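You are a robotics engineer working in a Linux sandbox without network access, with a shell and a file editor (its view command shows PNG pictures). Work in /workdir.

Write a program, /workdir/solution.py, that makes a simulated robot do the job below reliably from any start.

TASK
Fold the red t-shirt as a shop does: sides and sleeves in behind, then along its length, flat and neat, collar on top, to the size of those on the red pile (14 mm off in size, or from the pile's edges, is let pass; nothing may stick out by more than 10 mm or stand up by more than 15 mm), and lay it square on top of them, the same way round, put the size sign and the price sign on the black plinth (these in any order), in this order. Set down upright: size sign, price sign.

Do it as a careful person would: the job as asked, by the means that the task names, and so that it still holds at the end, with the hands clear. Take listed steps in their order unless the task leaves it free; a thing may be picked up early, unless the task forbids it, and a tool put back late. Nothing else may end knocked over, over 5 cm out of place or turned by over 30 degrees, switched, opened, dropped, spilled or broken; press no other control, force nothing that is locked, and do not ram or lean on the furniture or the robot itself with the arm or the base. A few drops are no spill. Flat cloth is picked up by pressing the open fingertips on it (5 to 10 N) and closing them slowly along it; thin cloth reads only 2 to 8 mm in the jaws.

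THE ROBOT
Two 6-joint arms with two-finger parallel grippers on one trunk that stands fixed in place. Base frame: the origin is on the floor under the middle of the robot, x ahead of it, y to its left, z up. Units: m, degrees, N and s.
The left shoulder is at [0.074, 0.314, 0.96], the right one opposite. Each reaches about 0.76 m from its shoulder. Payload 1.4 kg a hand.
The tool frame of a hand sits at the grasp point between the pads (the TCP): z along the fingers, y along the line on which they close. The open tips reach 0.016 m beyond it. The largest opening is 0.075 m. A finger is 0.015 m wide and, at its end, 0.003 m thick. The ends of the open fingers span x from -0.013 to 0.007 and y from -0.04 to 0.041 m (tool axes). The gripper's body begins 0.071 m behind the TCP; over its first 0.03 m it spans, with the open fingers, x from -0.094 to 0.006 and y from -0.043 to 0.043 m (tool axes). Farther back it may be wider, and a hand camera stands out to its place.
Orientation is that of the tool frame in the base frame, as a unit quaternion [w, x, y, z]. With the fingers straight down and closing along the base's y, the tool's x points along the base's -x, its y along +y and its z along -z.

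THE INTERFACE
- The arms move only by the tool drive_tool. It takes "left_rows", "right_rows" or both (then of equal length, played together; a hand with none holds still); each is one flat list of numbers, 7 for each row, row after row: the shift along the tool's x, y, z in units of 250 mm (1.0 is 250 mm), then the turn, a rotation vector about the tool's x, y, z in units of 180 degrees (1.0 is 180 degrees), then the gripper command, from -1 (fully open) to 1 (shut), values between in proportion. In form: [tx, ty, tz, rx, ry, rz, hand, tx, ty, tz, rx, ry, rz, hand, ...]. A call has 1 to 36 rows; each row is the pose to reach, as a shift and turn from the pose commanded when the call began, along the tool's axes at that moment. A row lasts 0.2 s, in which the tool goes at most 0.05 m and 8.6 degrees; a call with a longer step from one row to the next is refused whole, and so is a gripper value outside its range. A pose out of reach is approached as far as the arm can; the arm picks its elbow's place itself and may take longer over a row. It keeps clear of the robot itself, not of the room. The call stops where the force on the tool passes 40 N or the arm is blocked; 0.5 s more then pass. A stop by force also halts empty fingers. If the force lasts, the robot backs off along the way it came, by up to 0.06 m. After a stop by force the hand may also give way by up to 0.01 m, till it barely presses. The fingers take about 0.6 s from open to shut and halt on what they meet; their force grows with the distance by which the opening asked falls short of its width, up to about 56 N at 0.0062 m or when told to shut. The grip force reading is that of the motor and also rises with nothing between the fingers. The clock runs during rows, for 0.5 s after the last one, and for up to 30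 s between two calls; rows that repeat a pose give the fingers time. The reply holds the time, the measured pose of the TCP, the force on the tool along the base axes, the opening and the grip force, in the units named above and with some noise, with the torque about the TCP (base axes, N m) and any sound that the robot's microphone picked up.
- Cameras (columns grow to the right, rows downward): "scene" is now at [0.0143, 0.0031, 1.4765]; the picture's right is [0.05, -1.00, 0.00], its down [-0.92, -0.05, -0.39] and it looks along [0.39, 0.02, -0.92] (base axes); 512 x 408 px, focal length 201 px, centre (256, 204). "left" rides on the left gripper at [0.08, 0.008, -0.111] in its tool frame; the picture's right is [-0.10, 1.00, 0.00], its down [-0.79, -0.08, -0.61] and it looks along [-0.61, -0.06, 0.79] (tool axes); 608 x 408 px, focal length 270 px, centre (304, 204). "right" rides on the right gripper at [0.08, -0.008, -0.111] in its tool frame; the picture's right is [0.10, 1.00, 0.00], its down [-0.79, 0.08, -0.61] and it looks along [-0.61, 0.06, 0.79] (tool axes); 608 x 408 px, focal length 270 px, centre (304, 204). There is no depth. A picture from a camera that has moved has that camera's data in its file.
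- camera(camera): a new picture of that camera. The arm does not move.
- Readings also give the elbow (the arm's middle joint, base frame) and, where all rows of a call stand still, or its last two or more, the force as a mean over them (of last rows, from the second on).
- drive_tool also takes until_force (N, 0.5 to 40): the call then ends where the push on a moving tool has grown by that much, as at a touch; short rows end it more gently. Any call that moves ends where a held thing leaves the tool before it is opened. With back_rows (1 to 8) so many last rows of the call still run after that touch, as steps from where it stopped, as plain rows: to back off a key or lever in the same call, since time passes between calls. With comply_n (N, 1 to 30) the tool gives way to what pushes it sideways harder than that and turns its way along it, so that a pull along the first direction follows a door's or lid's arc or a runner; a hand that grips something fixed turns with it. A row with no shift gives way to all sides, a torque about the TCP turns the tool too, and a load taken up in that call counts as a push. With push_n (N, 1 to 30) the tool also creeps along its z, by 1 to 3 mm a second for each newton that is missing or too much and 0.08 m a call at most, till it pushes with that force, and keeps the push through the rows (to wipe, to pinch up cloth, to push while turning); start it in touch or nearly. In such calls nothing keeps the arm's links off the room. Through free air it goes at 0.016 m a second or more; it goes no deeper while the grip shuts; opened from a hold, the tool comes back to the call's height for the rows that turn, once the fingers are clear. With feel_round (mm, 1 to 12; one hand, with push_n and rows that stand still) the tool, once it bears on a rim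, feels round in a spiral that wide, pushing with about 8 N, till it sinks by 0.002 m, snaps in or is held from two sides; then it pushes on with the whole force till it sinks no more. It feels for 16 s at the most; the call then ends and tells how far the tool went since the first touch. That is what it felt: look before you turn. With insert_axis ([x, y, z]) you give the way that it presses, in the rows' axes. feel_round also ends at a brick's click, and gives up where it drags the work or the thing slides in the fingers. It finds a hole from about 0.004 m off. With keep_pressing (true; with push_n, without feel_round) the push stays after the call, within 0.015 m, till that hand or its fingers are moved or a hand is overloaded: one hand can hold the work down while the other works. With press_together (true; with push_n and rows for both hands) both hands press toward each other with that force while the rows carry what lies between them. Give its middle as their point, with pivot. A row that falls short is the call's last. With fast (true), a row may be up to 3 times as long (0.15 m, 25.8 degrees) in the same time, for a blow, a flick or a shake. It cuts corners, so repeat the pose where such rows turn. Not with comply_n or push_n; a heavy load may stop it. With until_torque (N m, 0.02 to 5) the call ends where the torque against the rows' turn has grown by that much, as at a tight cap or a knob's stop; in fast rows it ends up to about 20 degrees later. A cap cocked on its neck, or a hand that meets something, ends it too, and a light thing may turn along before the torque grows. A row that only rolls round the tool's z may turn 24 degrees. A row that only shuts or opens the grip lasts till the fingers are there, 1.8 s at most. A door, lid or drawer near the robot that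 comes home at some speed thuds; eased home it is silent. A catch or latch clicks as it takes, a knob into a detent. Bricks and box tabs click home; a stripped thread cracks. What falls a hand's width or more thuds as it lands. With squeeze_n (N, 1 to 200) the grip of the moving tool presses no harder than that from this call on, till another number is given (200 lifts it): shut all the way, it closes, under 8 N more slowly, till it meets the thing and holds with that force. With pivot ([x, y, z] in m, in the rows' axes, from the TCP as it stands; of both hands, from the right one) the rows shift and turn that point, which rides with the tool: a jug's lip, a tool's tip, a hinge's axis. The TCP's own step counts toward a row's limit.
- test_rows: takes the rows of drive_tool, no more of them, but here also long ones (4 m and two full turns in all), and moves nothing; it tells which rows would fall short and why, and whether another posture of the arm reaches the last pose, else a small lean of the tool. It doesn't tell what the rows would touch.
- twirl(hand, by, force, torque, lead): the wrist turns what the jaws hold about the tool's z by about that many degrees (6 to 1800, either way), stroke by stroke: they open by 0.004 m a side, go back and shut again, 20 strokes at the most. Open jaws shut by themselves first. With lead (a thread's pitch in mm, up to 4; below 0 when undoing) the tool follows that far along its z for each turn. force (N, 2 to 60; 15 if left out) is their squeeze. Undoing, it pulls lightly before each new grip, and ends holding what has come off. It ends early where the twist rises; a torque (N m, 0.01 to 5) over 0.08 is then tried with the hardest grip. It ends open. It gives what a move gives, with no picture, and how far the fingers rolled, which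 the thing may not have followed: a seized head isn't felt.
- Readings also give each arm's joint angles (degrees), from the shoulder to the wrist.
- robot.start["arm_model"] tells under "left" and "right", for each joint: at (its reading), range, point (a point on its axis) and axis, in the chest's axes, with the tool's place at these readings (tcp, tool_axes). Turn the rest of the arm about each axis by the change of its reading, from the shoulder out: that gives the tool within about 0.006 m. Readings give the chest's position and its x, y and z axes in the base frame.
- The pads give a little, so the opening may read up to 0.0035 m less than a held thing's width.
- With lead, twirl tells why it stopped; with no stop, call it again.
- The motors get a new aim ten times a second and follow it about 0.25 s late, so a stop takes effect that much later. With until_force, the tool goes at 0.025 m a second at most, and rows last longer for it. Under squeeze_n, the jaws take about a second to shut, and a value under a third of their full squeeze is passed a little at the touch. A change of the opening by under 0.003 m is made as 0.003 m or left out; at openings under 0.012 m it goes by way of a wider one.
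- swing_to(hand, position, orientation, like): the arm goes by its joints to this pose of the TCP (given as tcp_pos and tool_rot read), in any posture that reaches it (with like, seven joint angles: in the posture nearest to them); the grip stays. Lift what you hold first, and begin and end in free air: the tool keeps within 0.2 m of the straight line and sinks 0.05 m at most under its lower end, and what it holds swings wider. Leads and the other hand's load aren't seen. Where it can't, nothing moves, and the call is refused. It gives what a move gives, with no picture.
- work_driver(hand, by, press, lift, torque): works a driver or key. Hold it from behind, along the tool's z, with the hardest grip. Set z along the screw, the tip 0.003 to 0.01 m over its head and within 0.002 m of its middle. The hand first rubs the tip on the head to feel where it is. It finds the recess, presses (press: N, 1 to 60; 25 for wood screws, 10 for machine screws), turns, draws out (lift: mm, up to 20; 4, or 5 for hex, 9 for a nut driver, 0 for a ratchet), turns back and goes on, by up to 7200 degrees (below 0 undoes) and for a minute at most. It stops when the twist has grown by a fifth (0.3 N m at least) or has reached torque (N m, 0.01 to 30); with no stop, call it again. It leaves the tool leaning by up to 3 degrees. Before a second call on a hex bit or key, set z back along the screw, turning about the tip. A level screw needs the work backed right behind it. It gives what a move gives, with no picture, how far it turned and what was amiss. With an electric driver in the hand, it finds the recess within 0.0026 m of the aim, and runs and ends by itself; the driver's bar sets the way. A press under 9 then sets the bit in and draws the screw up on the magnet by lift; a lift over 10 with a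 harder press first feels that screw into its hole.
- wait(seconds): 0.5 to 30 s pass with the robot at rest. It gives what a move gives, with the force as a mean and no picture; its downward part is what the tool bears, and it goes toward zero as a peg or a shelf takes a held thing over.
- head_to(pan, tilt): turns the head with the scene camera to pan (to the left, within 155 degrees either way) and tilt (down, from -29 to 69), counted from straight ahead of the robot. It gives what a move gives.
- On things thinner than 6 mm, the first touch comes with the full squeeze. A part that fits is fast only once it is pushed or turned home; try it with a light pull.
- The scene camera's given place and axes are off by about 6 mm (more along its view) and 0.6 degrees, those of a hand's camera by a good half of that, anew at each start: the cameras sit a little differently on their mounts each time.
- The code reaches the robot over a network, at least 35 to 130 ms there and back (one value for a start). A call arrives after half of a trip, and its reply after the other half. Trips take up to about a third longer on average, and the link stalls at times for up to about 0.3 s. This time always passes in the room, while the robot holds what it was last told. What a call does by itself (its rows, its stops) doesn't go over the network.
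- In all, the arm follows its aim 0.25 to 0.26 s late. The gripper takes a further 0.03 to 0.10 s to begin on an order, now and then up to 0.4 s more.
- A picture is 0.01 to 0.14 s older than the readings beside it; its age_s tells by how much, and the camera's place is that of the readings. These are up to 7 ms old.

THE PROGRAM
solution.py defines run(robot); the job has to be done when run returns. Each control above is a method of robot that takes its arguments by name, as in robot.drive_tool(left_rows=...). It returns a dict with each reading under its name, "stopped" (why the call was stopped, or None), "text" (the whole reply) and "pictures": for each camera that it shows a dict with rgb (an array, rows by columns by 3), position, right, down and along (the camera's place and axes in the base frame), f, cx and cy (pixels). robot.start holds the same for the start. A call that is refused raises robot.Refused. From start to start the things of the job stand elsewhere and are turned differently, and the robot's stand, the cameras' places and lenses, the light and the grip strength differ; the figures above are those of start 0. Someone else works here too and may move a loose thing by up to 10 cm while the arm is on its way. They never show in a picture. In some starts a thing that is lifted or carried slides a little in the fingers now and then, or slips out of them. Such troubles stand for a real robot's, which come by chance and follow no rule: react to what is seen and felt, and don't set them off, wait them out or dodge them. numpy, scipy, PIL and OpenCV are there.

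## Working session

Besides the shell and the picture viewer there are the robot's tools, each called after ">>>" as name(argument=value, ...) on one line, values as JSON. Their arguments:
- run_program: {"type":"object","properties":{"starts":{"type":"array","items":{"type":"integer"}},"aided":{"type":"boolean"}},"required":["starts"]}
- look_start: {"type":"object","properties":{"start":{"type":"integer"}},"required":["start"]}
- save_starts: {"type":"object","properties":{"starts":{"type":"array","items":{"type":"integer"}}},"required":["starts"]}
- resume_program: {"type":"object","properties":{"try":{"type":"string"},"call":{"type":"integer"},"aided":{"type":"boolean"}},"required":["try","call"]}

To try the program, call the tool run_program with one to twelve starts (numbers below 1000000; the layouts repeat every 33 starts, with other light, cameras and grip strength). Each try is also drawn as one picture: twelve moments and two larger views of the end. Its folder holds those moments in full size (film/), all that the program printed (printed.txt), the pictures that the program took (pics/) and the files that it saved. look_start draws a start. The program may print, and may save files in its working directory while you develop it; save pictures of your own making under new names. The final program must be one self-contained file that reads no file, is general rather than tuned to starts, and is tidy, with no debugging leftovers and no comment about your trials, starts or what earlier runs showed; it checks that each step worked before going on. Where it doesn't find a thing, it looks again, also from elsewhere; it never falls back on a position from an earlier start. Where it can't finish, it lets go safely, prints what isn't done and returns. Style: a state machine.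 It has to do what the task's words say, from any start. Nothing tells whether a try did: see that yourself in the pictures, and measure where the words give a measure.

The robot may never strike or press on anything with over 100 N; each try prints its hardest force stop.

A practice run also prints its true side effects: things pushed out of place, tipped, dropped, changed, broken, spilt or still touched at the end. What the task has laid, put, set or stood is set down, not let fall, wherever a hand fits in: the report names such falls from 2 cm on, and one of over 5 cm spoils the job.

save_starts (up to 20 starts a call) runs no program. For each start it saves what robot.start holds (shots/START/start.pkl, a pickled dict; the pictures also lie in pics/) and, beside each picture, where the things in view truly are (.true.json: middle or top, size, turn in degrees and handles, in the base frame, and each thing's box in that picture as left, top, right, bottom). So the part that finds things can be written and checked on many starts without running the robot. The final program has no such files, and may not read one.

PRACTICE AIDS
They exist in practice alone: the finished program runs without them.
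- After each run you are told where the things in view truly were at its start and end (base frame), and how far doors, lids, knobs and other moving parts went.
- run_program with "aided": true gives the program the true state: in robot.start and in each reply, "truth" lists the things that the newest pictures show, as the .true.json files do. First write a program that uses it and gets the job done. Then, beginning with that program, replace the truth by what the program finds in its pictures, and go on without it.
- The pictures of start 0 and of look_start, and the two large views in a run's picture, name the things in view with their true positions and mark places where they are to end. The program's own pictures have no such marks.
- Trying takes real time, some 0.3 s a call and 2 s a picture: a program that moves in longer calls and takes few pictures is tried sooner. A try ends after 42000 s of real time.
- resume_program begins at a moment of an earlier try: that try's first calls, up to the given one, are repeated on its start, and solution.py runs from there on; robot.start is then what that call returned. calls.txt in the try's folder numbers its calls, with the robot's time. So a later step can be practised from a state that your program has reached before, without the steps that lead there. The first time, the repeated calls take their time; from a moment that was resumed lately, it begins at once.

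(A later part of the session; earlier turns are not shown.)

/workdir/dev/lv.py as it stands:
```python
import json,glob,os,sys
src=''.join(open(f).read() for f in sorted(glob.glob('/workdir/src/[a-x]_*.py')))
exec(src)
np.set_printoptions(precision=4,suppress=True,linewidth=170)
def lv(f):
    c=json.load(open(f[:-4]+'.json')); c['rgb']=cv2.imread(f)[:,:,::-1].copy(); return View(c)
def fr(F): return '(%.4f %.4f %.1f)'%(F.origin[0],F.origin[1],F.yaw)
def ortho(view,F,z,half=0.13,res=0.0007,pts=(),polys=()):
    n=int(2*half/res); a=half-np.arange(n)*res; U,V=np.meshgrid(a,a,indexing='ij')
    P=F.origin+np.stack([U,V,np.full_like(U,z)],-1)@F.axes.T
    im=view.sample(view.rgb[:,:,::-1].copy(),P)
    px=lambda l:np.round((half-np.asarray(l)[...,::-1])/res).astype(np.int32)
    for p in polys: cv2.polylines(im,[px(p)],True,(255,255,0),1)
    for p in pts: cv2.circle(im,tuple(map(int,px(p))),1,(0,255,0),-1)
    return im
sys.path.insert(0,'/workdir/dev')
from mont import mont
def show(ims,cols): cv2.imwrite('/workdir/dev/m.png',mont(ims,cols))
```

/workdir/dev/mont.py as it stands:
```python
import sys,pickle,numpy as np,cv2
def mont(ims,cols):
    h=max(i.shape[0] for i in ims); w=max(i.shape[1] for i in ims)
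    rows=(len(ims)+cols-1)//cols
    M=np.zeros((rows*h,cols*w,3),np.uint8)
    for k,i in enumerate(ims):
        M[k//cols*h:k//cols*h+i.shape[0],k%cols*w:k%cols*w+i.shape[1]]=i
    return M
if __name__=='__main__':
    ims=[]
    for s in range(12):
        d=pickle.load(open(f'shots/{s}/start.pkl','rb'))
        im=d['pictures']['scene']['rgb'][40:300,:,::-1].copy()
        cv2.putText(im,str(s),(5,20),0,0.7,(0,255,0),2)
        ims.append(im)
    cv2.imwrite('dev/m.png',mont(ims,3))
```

>>> run_program(starts=[40000,40003,40006,40009,40012,40015,40018,40021,40024,40027,40030,40031], aided=false)

```text
start 40000: the program ran to its end; ended at 562 s after 292 calls; force stops 0; side effects: none; picture: runs/114_start40000/film.png
truly, at the start (base frame, m): red t-shirt middle [0.548, 0.011, 0.742], its own corners (two of the hem, then the upper outer ends) [[0.374, -0.135, 0.742], [0.358, 0.134, 0.745], [0.622, 0.225, 0.743], [0.649, -0.191, 0.743]], the middle of its top edge [0.708, 0.021, 0.742], 100% lying open; size sign middle [0.422, 0.242, 0.761], turned 159.0 degrees; black plinth top [0.365, -0.34, 0.755], turned -90.0 degrees; price sign middle [0.643, 0.322, 0.761], turned -140.0 degrees; folded red t-shirt middle [0.58, -0.283, 0.77], turned -81.0 degrees; folded red t-shirt middle [0.577, -0.275, 0.75], turned -83.0 degrees
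truly, at the end (base frame, m): red t-shirt middle [0.577, -0.285, 0.791], its own corners (two of the hem, then the upper outer ends) [[0.631, -0.281, 0.789], [0.643, -0.297, 0.791], [0.576, -0.228, 0.794], [0.62, -0.321, 0.789]], the middle of its top edge [0.658, -0.281, 0.783], 27% lying open; size sign middle [0.355, -0.296, 0.776], turned 88.0 degrees; black plinth top [0.365, -0.34, 0.755], turned -90.0 degrees; price sign middle [0.354, -0.381, 0.776], turned 89.0 degrees
place_signs: the sign is no longer under the fingers
The job is done.

start 40003: the program ran to its end; ended at 627 s after 311 calls; force stops 0; side effects: none; picture: runs/114_start40003/film.png
truly, at the start (base frame, m): red t-shirt middle [0.538, -0.023, 0.742], its own corners (two of the hem, then the upper outer ends) [[0.35, -0.15, 0.742], [0.364, 0.119, 0.744], [0.635, 0.181, 0.743], [0.616, -0.236, 0.743]], the middle of its top edge [0.698, -0.031, 0.742], 100% lying open; size sign middle [0.366, 0.262, 0.761], turned 30.0 degrees; black plinth top [0.365, -0.44, 0.755], turned -90.0 degrees; price sign middle [0.405, 0.138, 0.761], turned 33.0 degrees; folded red t-shirt middle [0.583, -0.371, 0.77], turned -101.0 degrees; folded red t-shirt middle [0.58, -0.375, 0.75], turned -103.0 degrees
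truly, at the end (base frame, m): red t-shirt middle [0.571, -0.362, 0.791], its own corners (two of the hem, then the upper outer ends) [[0.635, -0.362, 0.79], [0.617, -0.403, 0.794], [0.613, -0.34, 0.794], [0.559, -0.394, 0.785]], the middle of its top edge [0.656, -0.398, 0.782], 29% lying open; size sign middle [0.364, -0.485, 0.776], turned -89.0 degrees; black plinth top [0.365, -0.44, 0.755], turned -90.0 degrees; price sign middle [0.365, -0.398, 0.776], turned -91.0 degrees
The job is done.

start 40006: the program ran to its end; ended at 597 s after 293 calls; force stops 0; side effects: none; picture: runs/114_start40006/film.png
truly, at the start (base frame, m): red t-shirt middle [0.46, 0.024, 0.742], its own corners (two of the hem, then the upper outer ends) [[0.278, -0.111, 0.742], [0.277, 0.158, 0.745], [0.547, 0.233, 0.743], [0.548, -0.185, 0.743]], the middle of its top edge [0.62, 0.024, 0.742], 100% lying open; size sign middle [0.38, 0.393, 0.761], turned 164.0 degrees; black plinth top [0.315, -0.44, 0.755], turned -90.0 degrees; price sign middle [0.589, 0.198, 0.761], turned -84.0 degrees; folded red t-shirt middle [0.563, -0.399, 0.77], turned -111.0 degrees; folded red t-shirt middle [0.561, -0.4, 0.75], turned -114.0 degrees
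truly, at the end (base frame, m): red t-shirt middle [0.546, -0.398, 0.791], its own corners (two of the hem, then the upper outer ends) [[0.608, -0.397, 0.791], [0.598, -0.435, 0.791], [0.584, -0.368, 0.794], [0.546, -0.429, 0.785]], the middle of its top edge [0.633, -0.428, 0.782], 30% lying open; size sign middle [0.311, -0.399, 0.776], turned 89.0 degrees; black plinth top [0.315, -0.44, 0.755], turned -90.0 degrees; price sign middle [0.312, -0.485, 0.776], turned -90.0 degrees
The job is done.

start 40009: the program ran to its end; ended at 613 s after 309 calls; force stops 0; side effects: none; picture: runs/114_start40009/film.png
truly, at the start (base frame, m): red t-shirt middle [0.573, -0.032, 0.742], its own corners (two of the hem, then the upper outer ends) [[0.416, -0.194, 0.742], [0.372, 0.072, 0.745], [0.626, 0.189, 0.743], [0.694, -0.224, 0.743]], the middle of its top edge [0.732, -0.006, 0.742], 100% lying open; size sign middle [0.374, 0.251, 0.761], turned -173.0 degrees; black plinth top [0.415, -0.39, 0.755], turned -90.0 degrees; price sign middle [0.435, 0.171, 0.761], turned -61.0 degrees; folded red t-shirt middle [0.643, -0.389, 0.77], turned -86.0 degrees; folded red t-shirt middle [0.641, -0.384, 0.75], turned -89.0 degrees
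truly, at the end (base frame, m): red t-shirt middle [0.608, -0.383, 0.791], its own corners (two of the hem, then the upper outer ends) [[0.672, -0.368, 0.79], [0.675, -0.424, 0.79], [0.635, -0.344, 0.794], [0.638, -0.429, 0.79]], the middle of its top edge [0.699, -0.38, 0.782], 29% lying open; size sign middle [0.412, -0.432, 0.776], turned 92.0 degrees; black plinth top [0.415, -0.39, 0.755], turned -90.0 degrees; price sign middle [0.412, -0.345, 0.776], turned -91.0 degrees
The job is done.

start 40012: the program ran to its end; ended at 662 s after 320 calls; force stops 0; side effects: none; picture: runs/114_start40012/film.png
truly, at the start (base frame, m): red t-shirt middle [0.521, 0.005, 0.742], its own corners (two of the hem, then the upper outer ends) [[0.341, -0.134, 0.742], [0.336, 0.136, 0.745], [0.604, 0.216, 0.743], [0.613, -0.202, 0.743]], the middle of its top edge [0.681, 0.008, 0.742], 100% lying open; size sign middle [0.439, 0.212, 0.761], turned 163.0 degrees; black plinth top [0.415, -0.34, 0.755], turned -90.0 degrees; price sign middle [0.411, 0.391, 0.761], turned -156.0 degrees; folded red t-shirt middle [0.602, -0.407, 0.77], turned -123.0 degrees; folded red t-shirt middle [0.6, -0.4, 0.75], turned -126.0 degrees
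truly, at the end (base frame, m): red t-shirt middle [0.579, -0.405, 0.791], its own corners (two of the hem, then the upper outer ends) [[0.64, -0.431, 0.791], [0.614, -0.447, 0.789], [0.635, -0.394, 0.794], [0.563, -0.421, 0.788]], the middle of its top edge [0.661, -0.451, 0.782], 29% lying open; size sign middle [0.418, -0.295, 0.776], turned 90.0 degrees; black plinth top [0.415, -0.34, 0.755], turned -90.0 degrees; price sign middle [0.42, -0.382, 0.776], turned 91.0 degrees
The job is done.

start 40015: the program ran to its end; ended at 722 s after 334 calls; force stops 0; side effects: none; picture: runs/114_start40015/film.png
truly, at the start (base frame, m): red t-shirt middle [0.588, -0.093, 0.742], its own corners (two of the hem, then the upper outer ends) [[0.416, -0.241, 0.742], [0.396, 0.028, 0.745], [0.659, 0.122, 0.743], [0.691, -0.295, 0.743]], the middle of its top edge [0.748, -0.081, 0.742], 100% lying open; size sign middle [0.396, 0.2, 0.761], turned -114.0 degrees; black plinth top [0.415, -0.44, 0.755], turned -90.0 degrees; price sign middle [0.482, 0.339, 0.761], turned 150.0 degrees
truly, at the end (base frame, m): red t-shirt middle [0.574, -0.456, 0.791], its own corners (two of the hem, then the upper outer ends) [[0.626, -0.421, 0.791], [0.642, -0.456, 0.79], [0.596, -0.407, 0.796], [0.589, -0.465, 0.785]], the middle of its top edge [0.657, -0.426, 0.782], 29% lying open; size sign middle [0.415, -0.396, 0.776], turned 91.0 degrees; black plinth top [0.415, -0.44, 0.755], turned -90.0 degrees; price sign middle [0.415, -0.481, 0.776], turned 90.0 degrees
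The job is done.

start 40018: the program ran to its end; ended at 752 s after 389 calls; force stops 4, the hardest at 46 N; side effects: none; picture: runs/114_start40018/film.png
truly, at the start (base frame, m): red t-shirt middle [0.473, -0.021, 0.742], its own corners (two of the hem, then the upper outer ends) [[0.327, -0.194, 0.742], [0.265, 0.068, 0.745], [0.511, 0.202, 0.743], [0.607, -0.205, 0.743]], the middle of its top edge [0.63, 0.016, 0.742], 100% lying open; size sign middle [0.247, 0.277, 0.761], turned -47.0 degrees; black plinth top [0.265, -0.39, 0.755], turned -90.0 degrees; price sign middle [0.406, 0.27, 0.761], turned -65.0 degrees; folded red t-shirt middle [0.406, -0.48, 0.77], turned -93.0 degrees; folded red t-shirt middle [0.403, -0.48, 0.75], turned -95.0 degrees
truly, at the end (base frame, m): red t-shirt middle [0.385, -0.439, 0.791], its own corners (two of the hem, then the upper outer ends) [[0.447, -0.421, 0.79], [0.447, -0.464, 0.793], [0.409, -0.396, 0.794], [0.391, -0.463, 0.786]], the middle of its top edge [0.456, -0.456, 0.782], 29% lying open; size sign middle [0.248, -0.434, 0.776], turned -91.0 degrees; black plinth top [0.265, -0.39, 0.755], turned -90.0 degrees; price sign middle [0.256, -0.351, 0.776], turned 89.0 degrees; folded red t-shirt middle [0.401, -0.433, 0.77], turned -90.0 degrees; folded red t-shirt middle [0.4, -0.434, 0.75], turned -90.0 degrees
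return_pile: the hand was stopped while sliding the pile
return_pile: the hand was stopped while sliding the pile
return_pile: the hand was stopped while sliding the pile
return_pile: the hand was stopped while sliding the pile
The job is done.

start 40021: the program ran to its end; ended at 618 s after 313 calls; force stops 0; side effects: none; picture: runs/114_start40021/film.png
truly, at the start (base frame, m): red t-shirt middle [0.473, -0.074, 0.742], its own corners (two of the hem, then the upper outer ends) [[0.291, -0.209, 0.742], [0.29, 0.06, 0.745], [0.56, 0.135, 0.743], [0.561, -0.283, 0.743]], the middle of its top edge [0.633, -0.074, 0.742], 100% lying open; size sign middle [0.357, 0.118, 0.761], turned -39.0 degrees; black plinth top [0.315, -0.44, 0.755], turned -90.0 degrees; price sign middle [0.593, 0.217, 0.761], turned 30.0 degrees; folded red t-shirt middle [0.498, -0.396, 0.77], turned -60.0 degrees; folded red t-shirt middle [0.492, -0.393, 0.75], turned -63.0 degrees
truly, at the end (base frame, m): red t-shirt middle [0.495, -0.393, 0.79], its own corners (two of the hem, then the upper outer ends) [[0.547, -0.357, 0.79], [0.565, -0.419, 0.79], [0.502, -0.348, 0.794], [0.517, -0.432, 0.789]], the middle of its top edge [0.584, -0.372, 0.78], 30% lying open; size sign middle [0.319, -0.484, 0.776], turned -90.0 degrees; black plinth top [0.315, -0.44, 0.755], turned -90.0 degrees; price sign middle [0.317, -0.398, 0.776], turned -90.0 degrees; folded red t-shirt middle [0.497, -0.393, 0.77], turned -78.0 degrees; folded red t-shirt middle [0.496, -0.391, 0.75], turned -76.0 degrees
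The job is done.

start 40024: the program ran to its end; ended at 641 s after 324 calls; force stops 0; side effects: none; picture: runs/114_start40024/film.png
truly, at the start (base frame, m): red t-shirt middle [0.491, -0.068, 0.742], its own corners (two of the hem, then the upper outer ends) [[0.327, -0.225, 0.742], [0.293, 0.042, 0.745], [0.551, 0.151, 0.743], [0.604, -0.264, 0.743]], the middle of its top edge [0.65, -0.047, 0.742], 100% lying open; size sign middle [0.331, 0.229, 0.761], turned -93.0 degrees; black plinth top [0.365, -0.44, 0.755], turned -90.0 degrees; price sign middle [0.479, 0.279, 0.761], turned 0.0 degrees
truly, at the end (base frame, m): red t-shirt middle [0.587, -0.449, 0.79], its own corners (two of the hem, then the upper outer ends) [[0.653, -0.44, 0.791], [0.653, -0.494, 0.789], [0.618, -0.41, 0.794], [0.596, -0.484, 0.787]], the middle of its top edge [0.679, -0.463, 0.78], 30% lying open; size sign middle [0.359, -0.484, 0.776], turned 90.0 degrees; black plinth top [0.365, -0.44, 0.755], turned -90.0 degrees; price sign middle [0.36, -0.397, 0.776], turned -90.0 degrees
The job is done.

start 40027: the program ran to its end; ended at 631 s after 310 calls; force stops 0; side effects: none; picture: runs/114_start40027/film.png
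truly, at the start (base frame, m): red t-shirt middle [0.51, 0.028, 0.742], its own corners (two of the hem, then the upper outer ends) [[0.32, -0.097, 0.742], [0.335, 0.172, 0.745], [0.609, 0.232, 0.743], [0.586, -0.186, 0.743]], the middle of its top edge [0.67, 0.019, 0.742], 100% lying open; size sign middle [0.4, 0.465, 0.761], turned -28.0 degrees; black plinth top [0.365, -0.34, 0.755], turned -90.0 degrees; price sign middle [0.527, 0.283, 0.761], turned 75.0 degrees; folded red t-shirt middle [0.522, -0.304, 0.77], turned -96.0 degrees; folded red t-shirt middle [0.518, -0.306, 0.75], turned -99.0 degrees
truly, at the end (base frame, m): red t-shirt middle [0.512, -0.297, 0.791], its own corners (two of the hem, then the upper outer ends) [[0.569, -0.279, 0.79], [0.571, -0.34, 0.79], [0.546, -0.259, 0.794], [0.507, -0.327, 0.785]], the middle of its top edge [0.598, -0.308, 0.782], 29% lying open; size sign middle [0.368, -0.298, 0.776], turned -90.0 degrees; black plinth top [0.365, -0.34, 0.755], turned -90.0 degrees; price sign middle [0.369, -0.384, 0.776], turned -87.0 degrees
place_signs: the size sign is not in view, or not upright
The job is done.

start 40030: the program ran to its end; ended at 613 s after 312 calls; force stops 0; side effects: none; picture: runs/114_start40030/film.png
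truly, at the start (base frame, m): red t-shirt middle [0.494, -0.059, 0.742], its own corners (two of the hem, then the upper outer ends) [[0.298, -0.172, 0.742], [0.327, 0.095, 0.745], [0.604, 0.14, 0.743], [0.558, -0.276, 0.743]], the middle of its top edge [0.653, -0.076, 0.742], 100% lying open; size sign middle [0.399, 0.316, 0.761], turned -104.0 degrees; black plinth top [0.315, -0.44, 0.755], turned -90.0 degrees; price sign middle [0.472, 0.218, 0.761], turned -118.0 degrees; folded red t-shirt middle [0.488, -0.425, 0.77], turned -94.0 degrees; folded red t-shirt middle [0.484, -0.426, 0.75], turned -97.0 degrees
truly, at the end (base frame, m): red t-shirt middle [0.476, -0.417, 0.791], its own corners (two of the hem, then the upper outer ends) [[0.546, -0.399, 0.79], [0.521, -0.463, 0.791], [0.503, -0.388, 0.793], [0.471, -0.45, 0.785]], the middle of its top edge [0.56, -0.451, 0.782], 31% lying open; size sign middle [0.318, -0.484, 0.776], turned 90.0 degrees; black plinth top [0.315, -0.44, 0.755], turned -90.0 degrees; price sign middle [0.316, -0.398, 0.776], turned 90.0 degrees; folded red t-shirt middle [0.484, -0.421, 0.77], turned -101.0 degrees; folded red t-shirt middle [0.482, -0.43, 0.75], turned -100.0 degrees
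The job is done.

start 40031: the program ran to its end; ended at 558 s after 277 calls; force stops 0; side effects: none; picture: runs/114_start40031/film.png
truly, at the start (base frame, m): red t-shirt middle [0.473, 0.026, 0.742], its own corners (two of the hem, then the upper outer ends) [[0.303, -0.124, 0.742], [0.279, 0.144, 0.745], [0.541, 0.243, 0.743], [0.579, -0.174, 0.743]], the middle of its top edge [0.633, 0.041, 0.742], 100% lying open; size sign middle [0.25, 0.457, 0.761], turned -86.0 degrees; black plinth top [0.265, -0.34, 0.755], turned -90.0 degrees; price sign middle [0.262, 0.312, 0.761], turned 153.0 degrees; folded red t-shirt middle [0.518, -0.334, 0.77], turned -97.0 degrees; folded red t-shirt middle [0.515, -0.337, 0.75], turned -99.0 degrees
truly, at the end (base frame, m): red t-shirt middle [0.509, -0.328, 0.791], its own corners (two of the hem, then the upper outer ends) [[0.568, -0.321, 0.789], [0.564, -0.361, 0.791], [0.547, -0.29, 0.795], [0.499, -0.346, 0.785]], the middle of its top edge [0.599, -0.343, 0.782], 28% lying open; size sign middle [0.261, -0.299, 0.776], turned 90.0 degrees; black plinth top [0.265, -0.34, 0.755], turned -90.0 degrees; price sign middle [0.262, -0.381, 0.776], turned 89.0 degrees
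The job is done.
```

```bash
cd /workdir && cat dev/k1.py && python3 dev/k1.py 114 && cp dev/m.png dev/k114.png && python3 dev/j1.py 114 && cp dev/m.png dev/j114.png
```

```text
# ortho views of the laid shirt in unaided runs, with the pile's nominal box: k1.py RUN
exec(open('/workdir/dev/lv.py').read())
ims=[]
for d in sorted(sum((glob.glob('runs/%s_start*'%a) for a in sys.argv[1:]),[])):
    fs=sorted(glob.glob(d+'/pics/*.png'))
    k=[i for i in range(len(fs)-2) if 'left' in fs[i] and 'right' in fs[i+1] and 'scene' in fs[i+2] and i>20]
    if not k: continue
    before=[f for f in fs[:k[-1]] if 'scene' in f][-1]; after=lv(fs[k[-1]+2])
    v0=lv(fs[4]); sh=find_open_shirt(v0)
    # scale from the open shirt
    best=min((np.minimum(np.abs(polygon_offsets(fit_outline(v0.lift(v0.cloth_edges(),CLOTH+dz),sh,SHIRT,off_cuffs)[0].local(v0.lift(v0.cloth_edges(),CLOTH+dz)),SHIRT)[2]),0.004).mean(),dz) for dz in np.arange(-0.03,0.031,0.002))
    vb=lv(before)
    for v in (vb,after): v.origin[2]-=best[1]
    P=find_block(vb.without(Frame((0.41,0.075),0),PACKAGE*1.1,PACKAGE_TOP),PILE,PILE_TOP,Frame((0.52,-0.13),4))
    l=P.local(after.lift(after.cloth_edges(),0.055))*1000; l=l[np.abs(l).max(1)<140]
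    far=[l[(l[:,1]*s>15)&(l[:,1]*s<80),0].max() for s in (1,-1)]
    right=np.percentile(l[(l[:,1]<-50)&(np.abs(l[:,0])<70),1],5)
    im=ortho(after,P,0.055,half=0.125,res=0.0008,polys=[CORNERS*(LENGTH,WIDTH)/2])
    cv2.putText(im,d.split('start')[-1],(3,14),0,0.5,(0,90,0),1); ims.append(im)
    print(d.split('start')[-1],'dz %.0f'%(best[1]*1000),'far L %.0f R %.0f'%tuple(far),'right %.0f'%right)
show(ims,6)
40000 dz 6 far L 81 R 81 right -85
40003 dz -12 far L 81 R 79 right -82
40006 dz -24 far L 79 R 88 right -86
40009 dz -22 far L 84 R 77 right -75
40012 dz 4 far L 83 R 77 right -78
40015 dz -8 far L 76 R 77 right -80
40018 dz -2 far L 73 R 66 right -88
40021 dz -6 far L 92 R 89 right -82
40024 dz 2 far L 79 R 86 right -84
40027 dz -14 far L 94 R 86 right -81
40030 dz -14 far L 84 R 80 right -83
40031 dz 4 far L 84 R 78 right -80
```

View /workdir/runs/114_start40018/film.png

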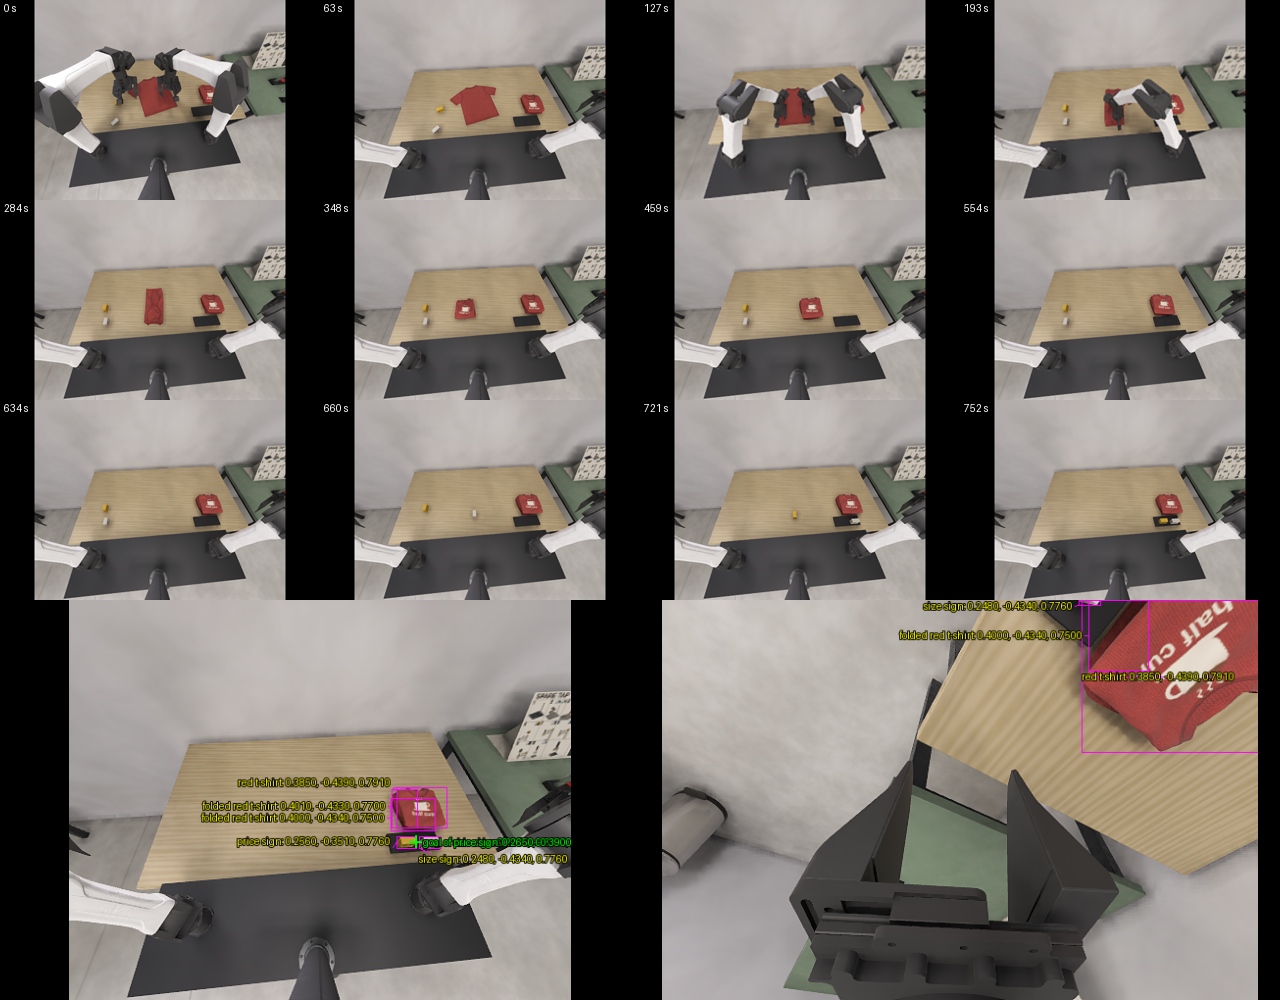

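View /workdir/dev/k114.png

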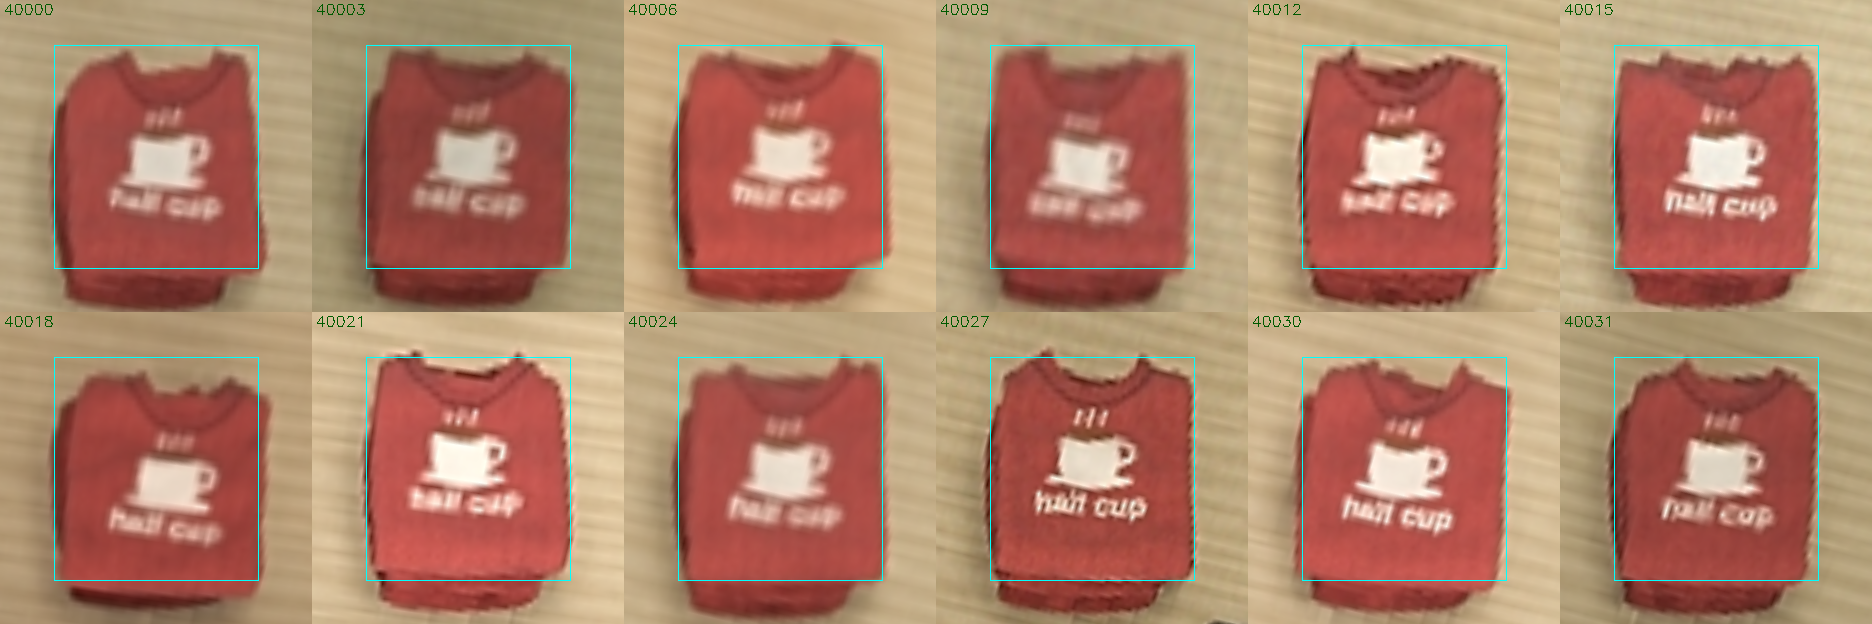

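View /workdir/dev/j114.png

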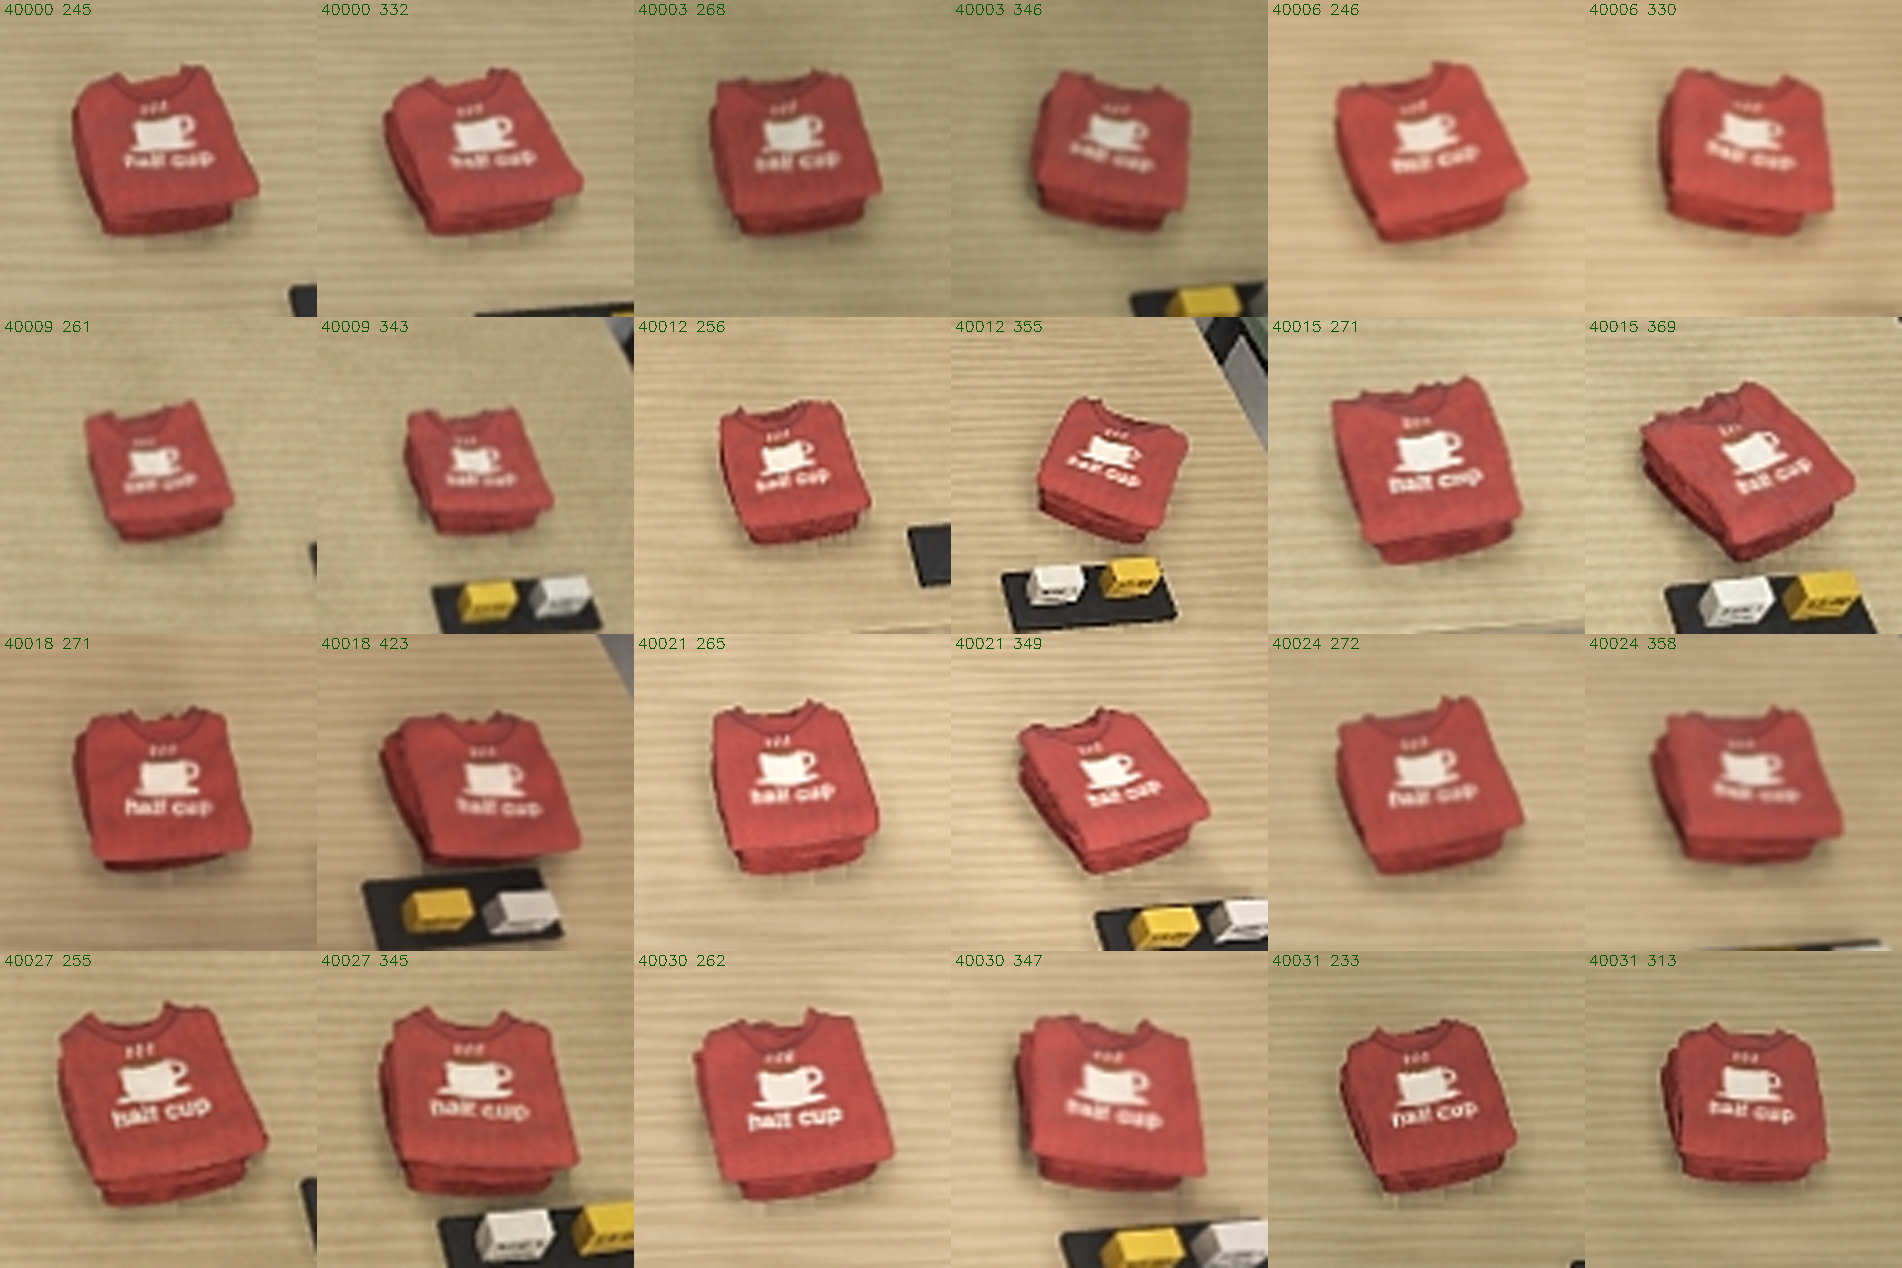

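```bash
cd /workdir && cat src/e_pile.py && grep -n -i "stop" runs/114_start40018/calls.txt | head -20; head -5 runs/114_start40018/calls.txt
```

```text
# ---------------------------------------------------------------- sliding the pile

PILE_GYRATION = 0.072  # turning the pile by a radian is as hard as sliding it this far
MOST_SLANT, MOST_OFFSET = 20, 0.04  # of an easy push, against the normal and the middle of the side that it bears on
STROKE, PUSH_LEAD = 0.16, 0.003  # the longest push between two looks, and how far the fingers bear ahead of their tips

# Stances of the pushing hand, the best first: its heading against the push and its tilt.
LOADED_STANCES = ((180, -24), (180, -18), (0, 47), (180, -13), (180, -7), (180, 0), (180, 6), (180, 12))
BARE_STANCES = ((180, -7), (180, -13), (180, 0), (180, -20), (0, 47), (180, 6), (180, 12))


class Push:
    """A push on the left or the right side of the lowest shirt, which takes the pile on an arc from start to end."""

    def __init__(self, start, end):
        self.start, self.end = start, end
        self.turn = end.yaw - start.yaw
        ahead, aside = 2 * start.towards(end, 0.5).local(end.origin) + 1e-9
        self.ahead, self.length, self.side = ahead, np.hypot(ahead, aside), -np.sign(aside)
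        self.offset = (PILE_GYRATION**2 * np.radians(self.turn) + self.side * WIDTH / 2 * ahead) / aside
        strain = max(abs(np.degrees(np.arctan(ahead / aside))) / MOST_SLANT, abs(self.offset) / MOST_OFFSET)
        self.cost = 0.02 + self.length * (1 + 0.3 * strain**2 + 10 * max(strain - 1, 0))

    def frame(self, share):
        scale = share * np.sinc(share * self.turn / 360) / np.sinc(self.turn / 360)
        chord = turn("z", (share - 1) * self.turn / 2) @ (self.end.origin - self.start.origin)
        return Frame(self.start.origin + scale * chord, self.start.yaw + share * self.turn)

    def frames(self):
        return [self.frame(share) for share in np.linspace(0, 1, int(self.length / 0.02) + 2)]

    def aimed(self):
        """The push to aim at: the fingers slip along the side, and their lean drives the pile ahead."""
        drift = 0.06 * self.length + 0.0003 * self.side * self.turn
        return Push(self.start, self.end.moved(0.3 * self.ahead - drift, 0))

    def stroke(self, stances, blocks):
        """A hand, its opening and its poses, with both fingertips low on the side; None if no hand reaches."""
        offset, frames = np.clip(self.offset, -0.06, 0.052), self.frames()
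        places = [(frames[0], 0.03, 0.06), (frames[0], 0.03, 0)] + [(frame, PUSH_LEAD, 0) for frame in frames]
        places += [(frames[-1], 0.03, 0), (frames[-1], 0.03, 0.06)]
        choices = itertools.product(range(-52, 53, 4), stances, HANDS[::-1])
        for lean, stance, hand in sorted(choices, key=lambda choice: abs(choice[0]) + 8 * stances.index(choice[1])):
            slope, poses = np.sin(np.radians(abs(lean))), []
            opening = min(FULL_OPEN, 0.008 / max(slope, 0.01), 2 * (0.065 - abs(offset + 0.005)))
            near, far = np.interp(offset + vec(-1, 1) * opening / 2, *PILE[:5].T)
            taper = bearing((opening, far - near))
            leaning = turn("z", (taper - 90) * self.side) @ turn("x", lean) @ attitude(*stance)
            for frame, back, height in places:
                pose = (frame.at(offset, self.side * ((near + far) / 2 + back), 0.005 + slope * opening / 2 + height),
                        frame.axes @ leaning)
                if not (reachable(hand, *pose, 0.016) and keeps_clear(*pose, opening, blocks)):
                    break
                poses.append(pose)
            else:
                return hand, opening, poses
        return None


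def plan_push(pile, goal, stances, blocks):
    """The next push and its stroke: straight to the goal, or the first of two that keep best clear of the blocks."""
    def clearance(frame):
        return min(gap(frame.world(PILE), block.outline) for block in blocks)

    plans = [[Push(pile, goal)]]
    for length, side, slant, offset in itertools.product((0.03, 0.05, 0.08, 0.12, 0.16, 0.22), (-1, 1),
                                                         np.radians(np.linspace(-1, 1, 5) * MOST_SLANT),
                                                         np.linspace(-0.06, 0.06, 13)):
        ahead, aside = length * np.sin(slant), -side * length * np.cos(slant)
        half = np.degrees(offset * aside - side * WIDTH / 2 * ahead) / PILE_GYRATION**2 / 2
        if abs(half) < 20:
            via = pile.moved(0, 0, half).moved(ahead, aside, half)
            plans.append([Push(pile, via), Push(via, goal)])
    least, lowest, best = min(clearance(pile), clearance(goal), 0.015), np.inf, None
    for cost, plan in sorted(((sum(push.cost for push in plan), plan) for plan in plans), key=lambda pair: pair[0]):
        if cost > lowest:
            break
        cost += 20 * max(least - min(clearance(frame) for push in plan for frame in push.frames()), 0)
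        push = Push(pile, plan[0].frame(1 / np.ceil(plan[0].length / STROKE)))
        stroke = cost < lowest and push.aimed().stroke(stances, blocks)
        if stroke:
            lowest, best = cost, (push, stroke)
    if not best:
        raise Failed("no hand can reach the side of the pile")
    return best


def push_pile(arms, hand, opening, poses):
    """Feels for the table beside the pile, as fingertips that graze it would jam, and pushes just above it."""
    over, beside, *path, back, away = poses
    arms.travel(hand, *over, opening)
    for height, speed in ((0.003, 0.08), (-0.008, 0.03)):
        arms.move(hand, beside[0] + height * UP, speed=speed)
    felt = arms.tip(hand)[0][2] - beside[0][2]
    if felt > 0.007:
        raise Failed("the fingers came down on the pile")
    lift = np.clip(felt + 0.003, -0.001, 0.0025) * UP
    if not arms.follow({hand: [(tip + lift, rot) for tip, rot in [beside] * 3 + path + path[-1:] * 2]}, speed=0.07):
        raise Failed("the hand was stopped while sliding the pile")
    arms.follow({hand: [back, away]}, speed=0.1)
    arms.park(hand)
1 1.1 s wait
2 4.8 s drive_tool
3 8.6 s drive_tool
4 9.7 s head_to
5 9.7 s camera
```

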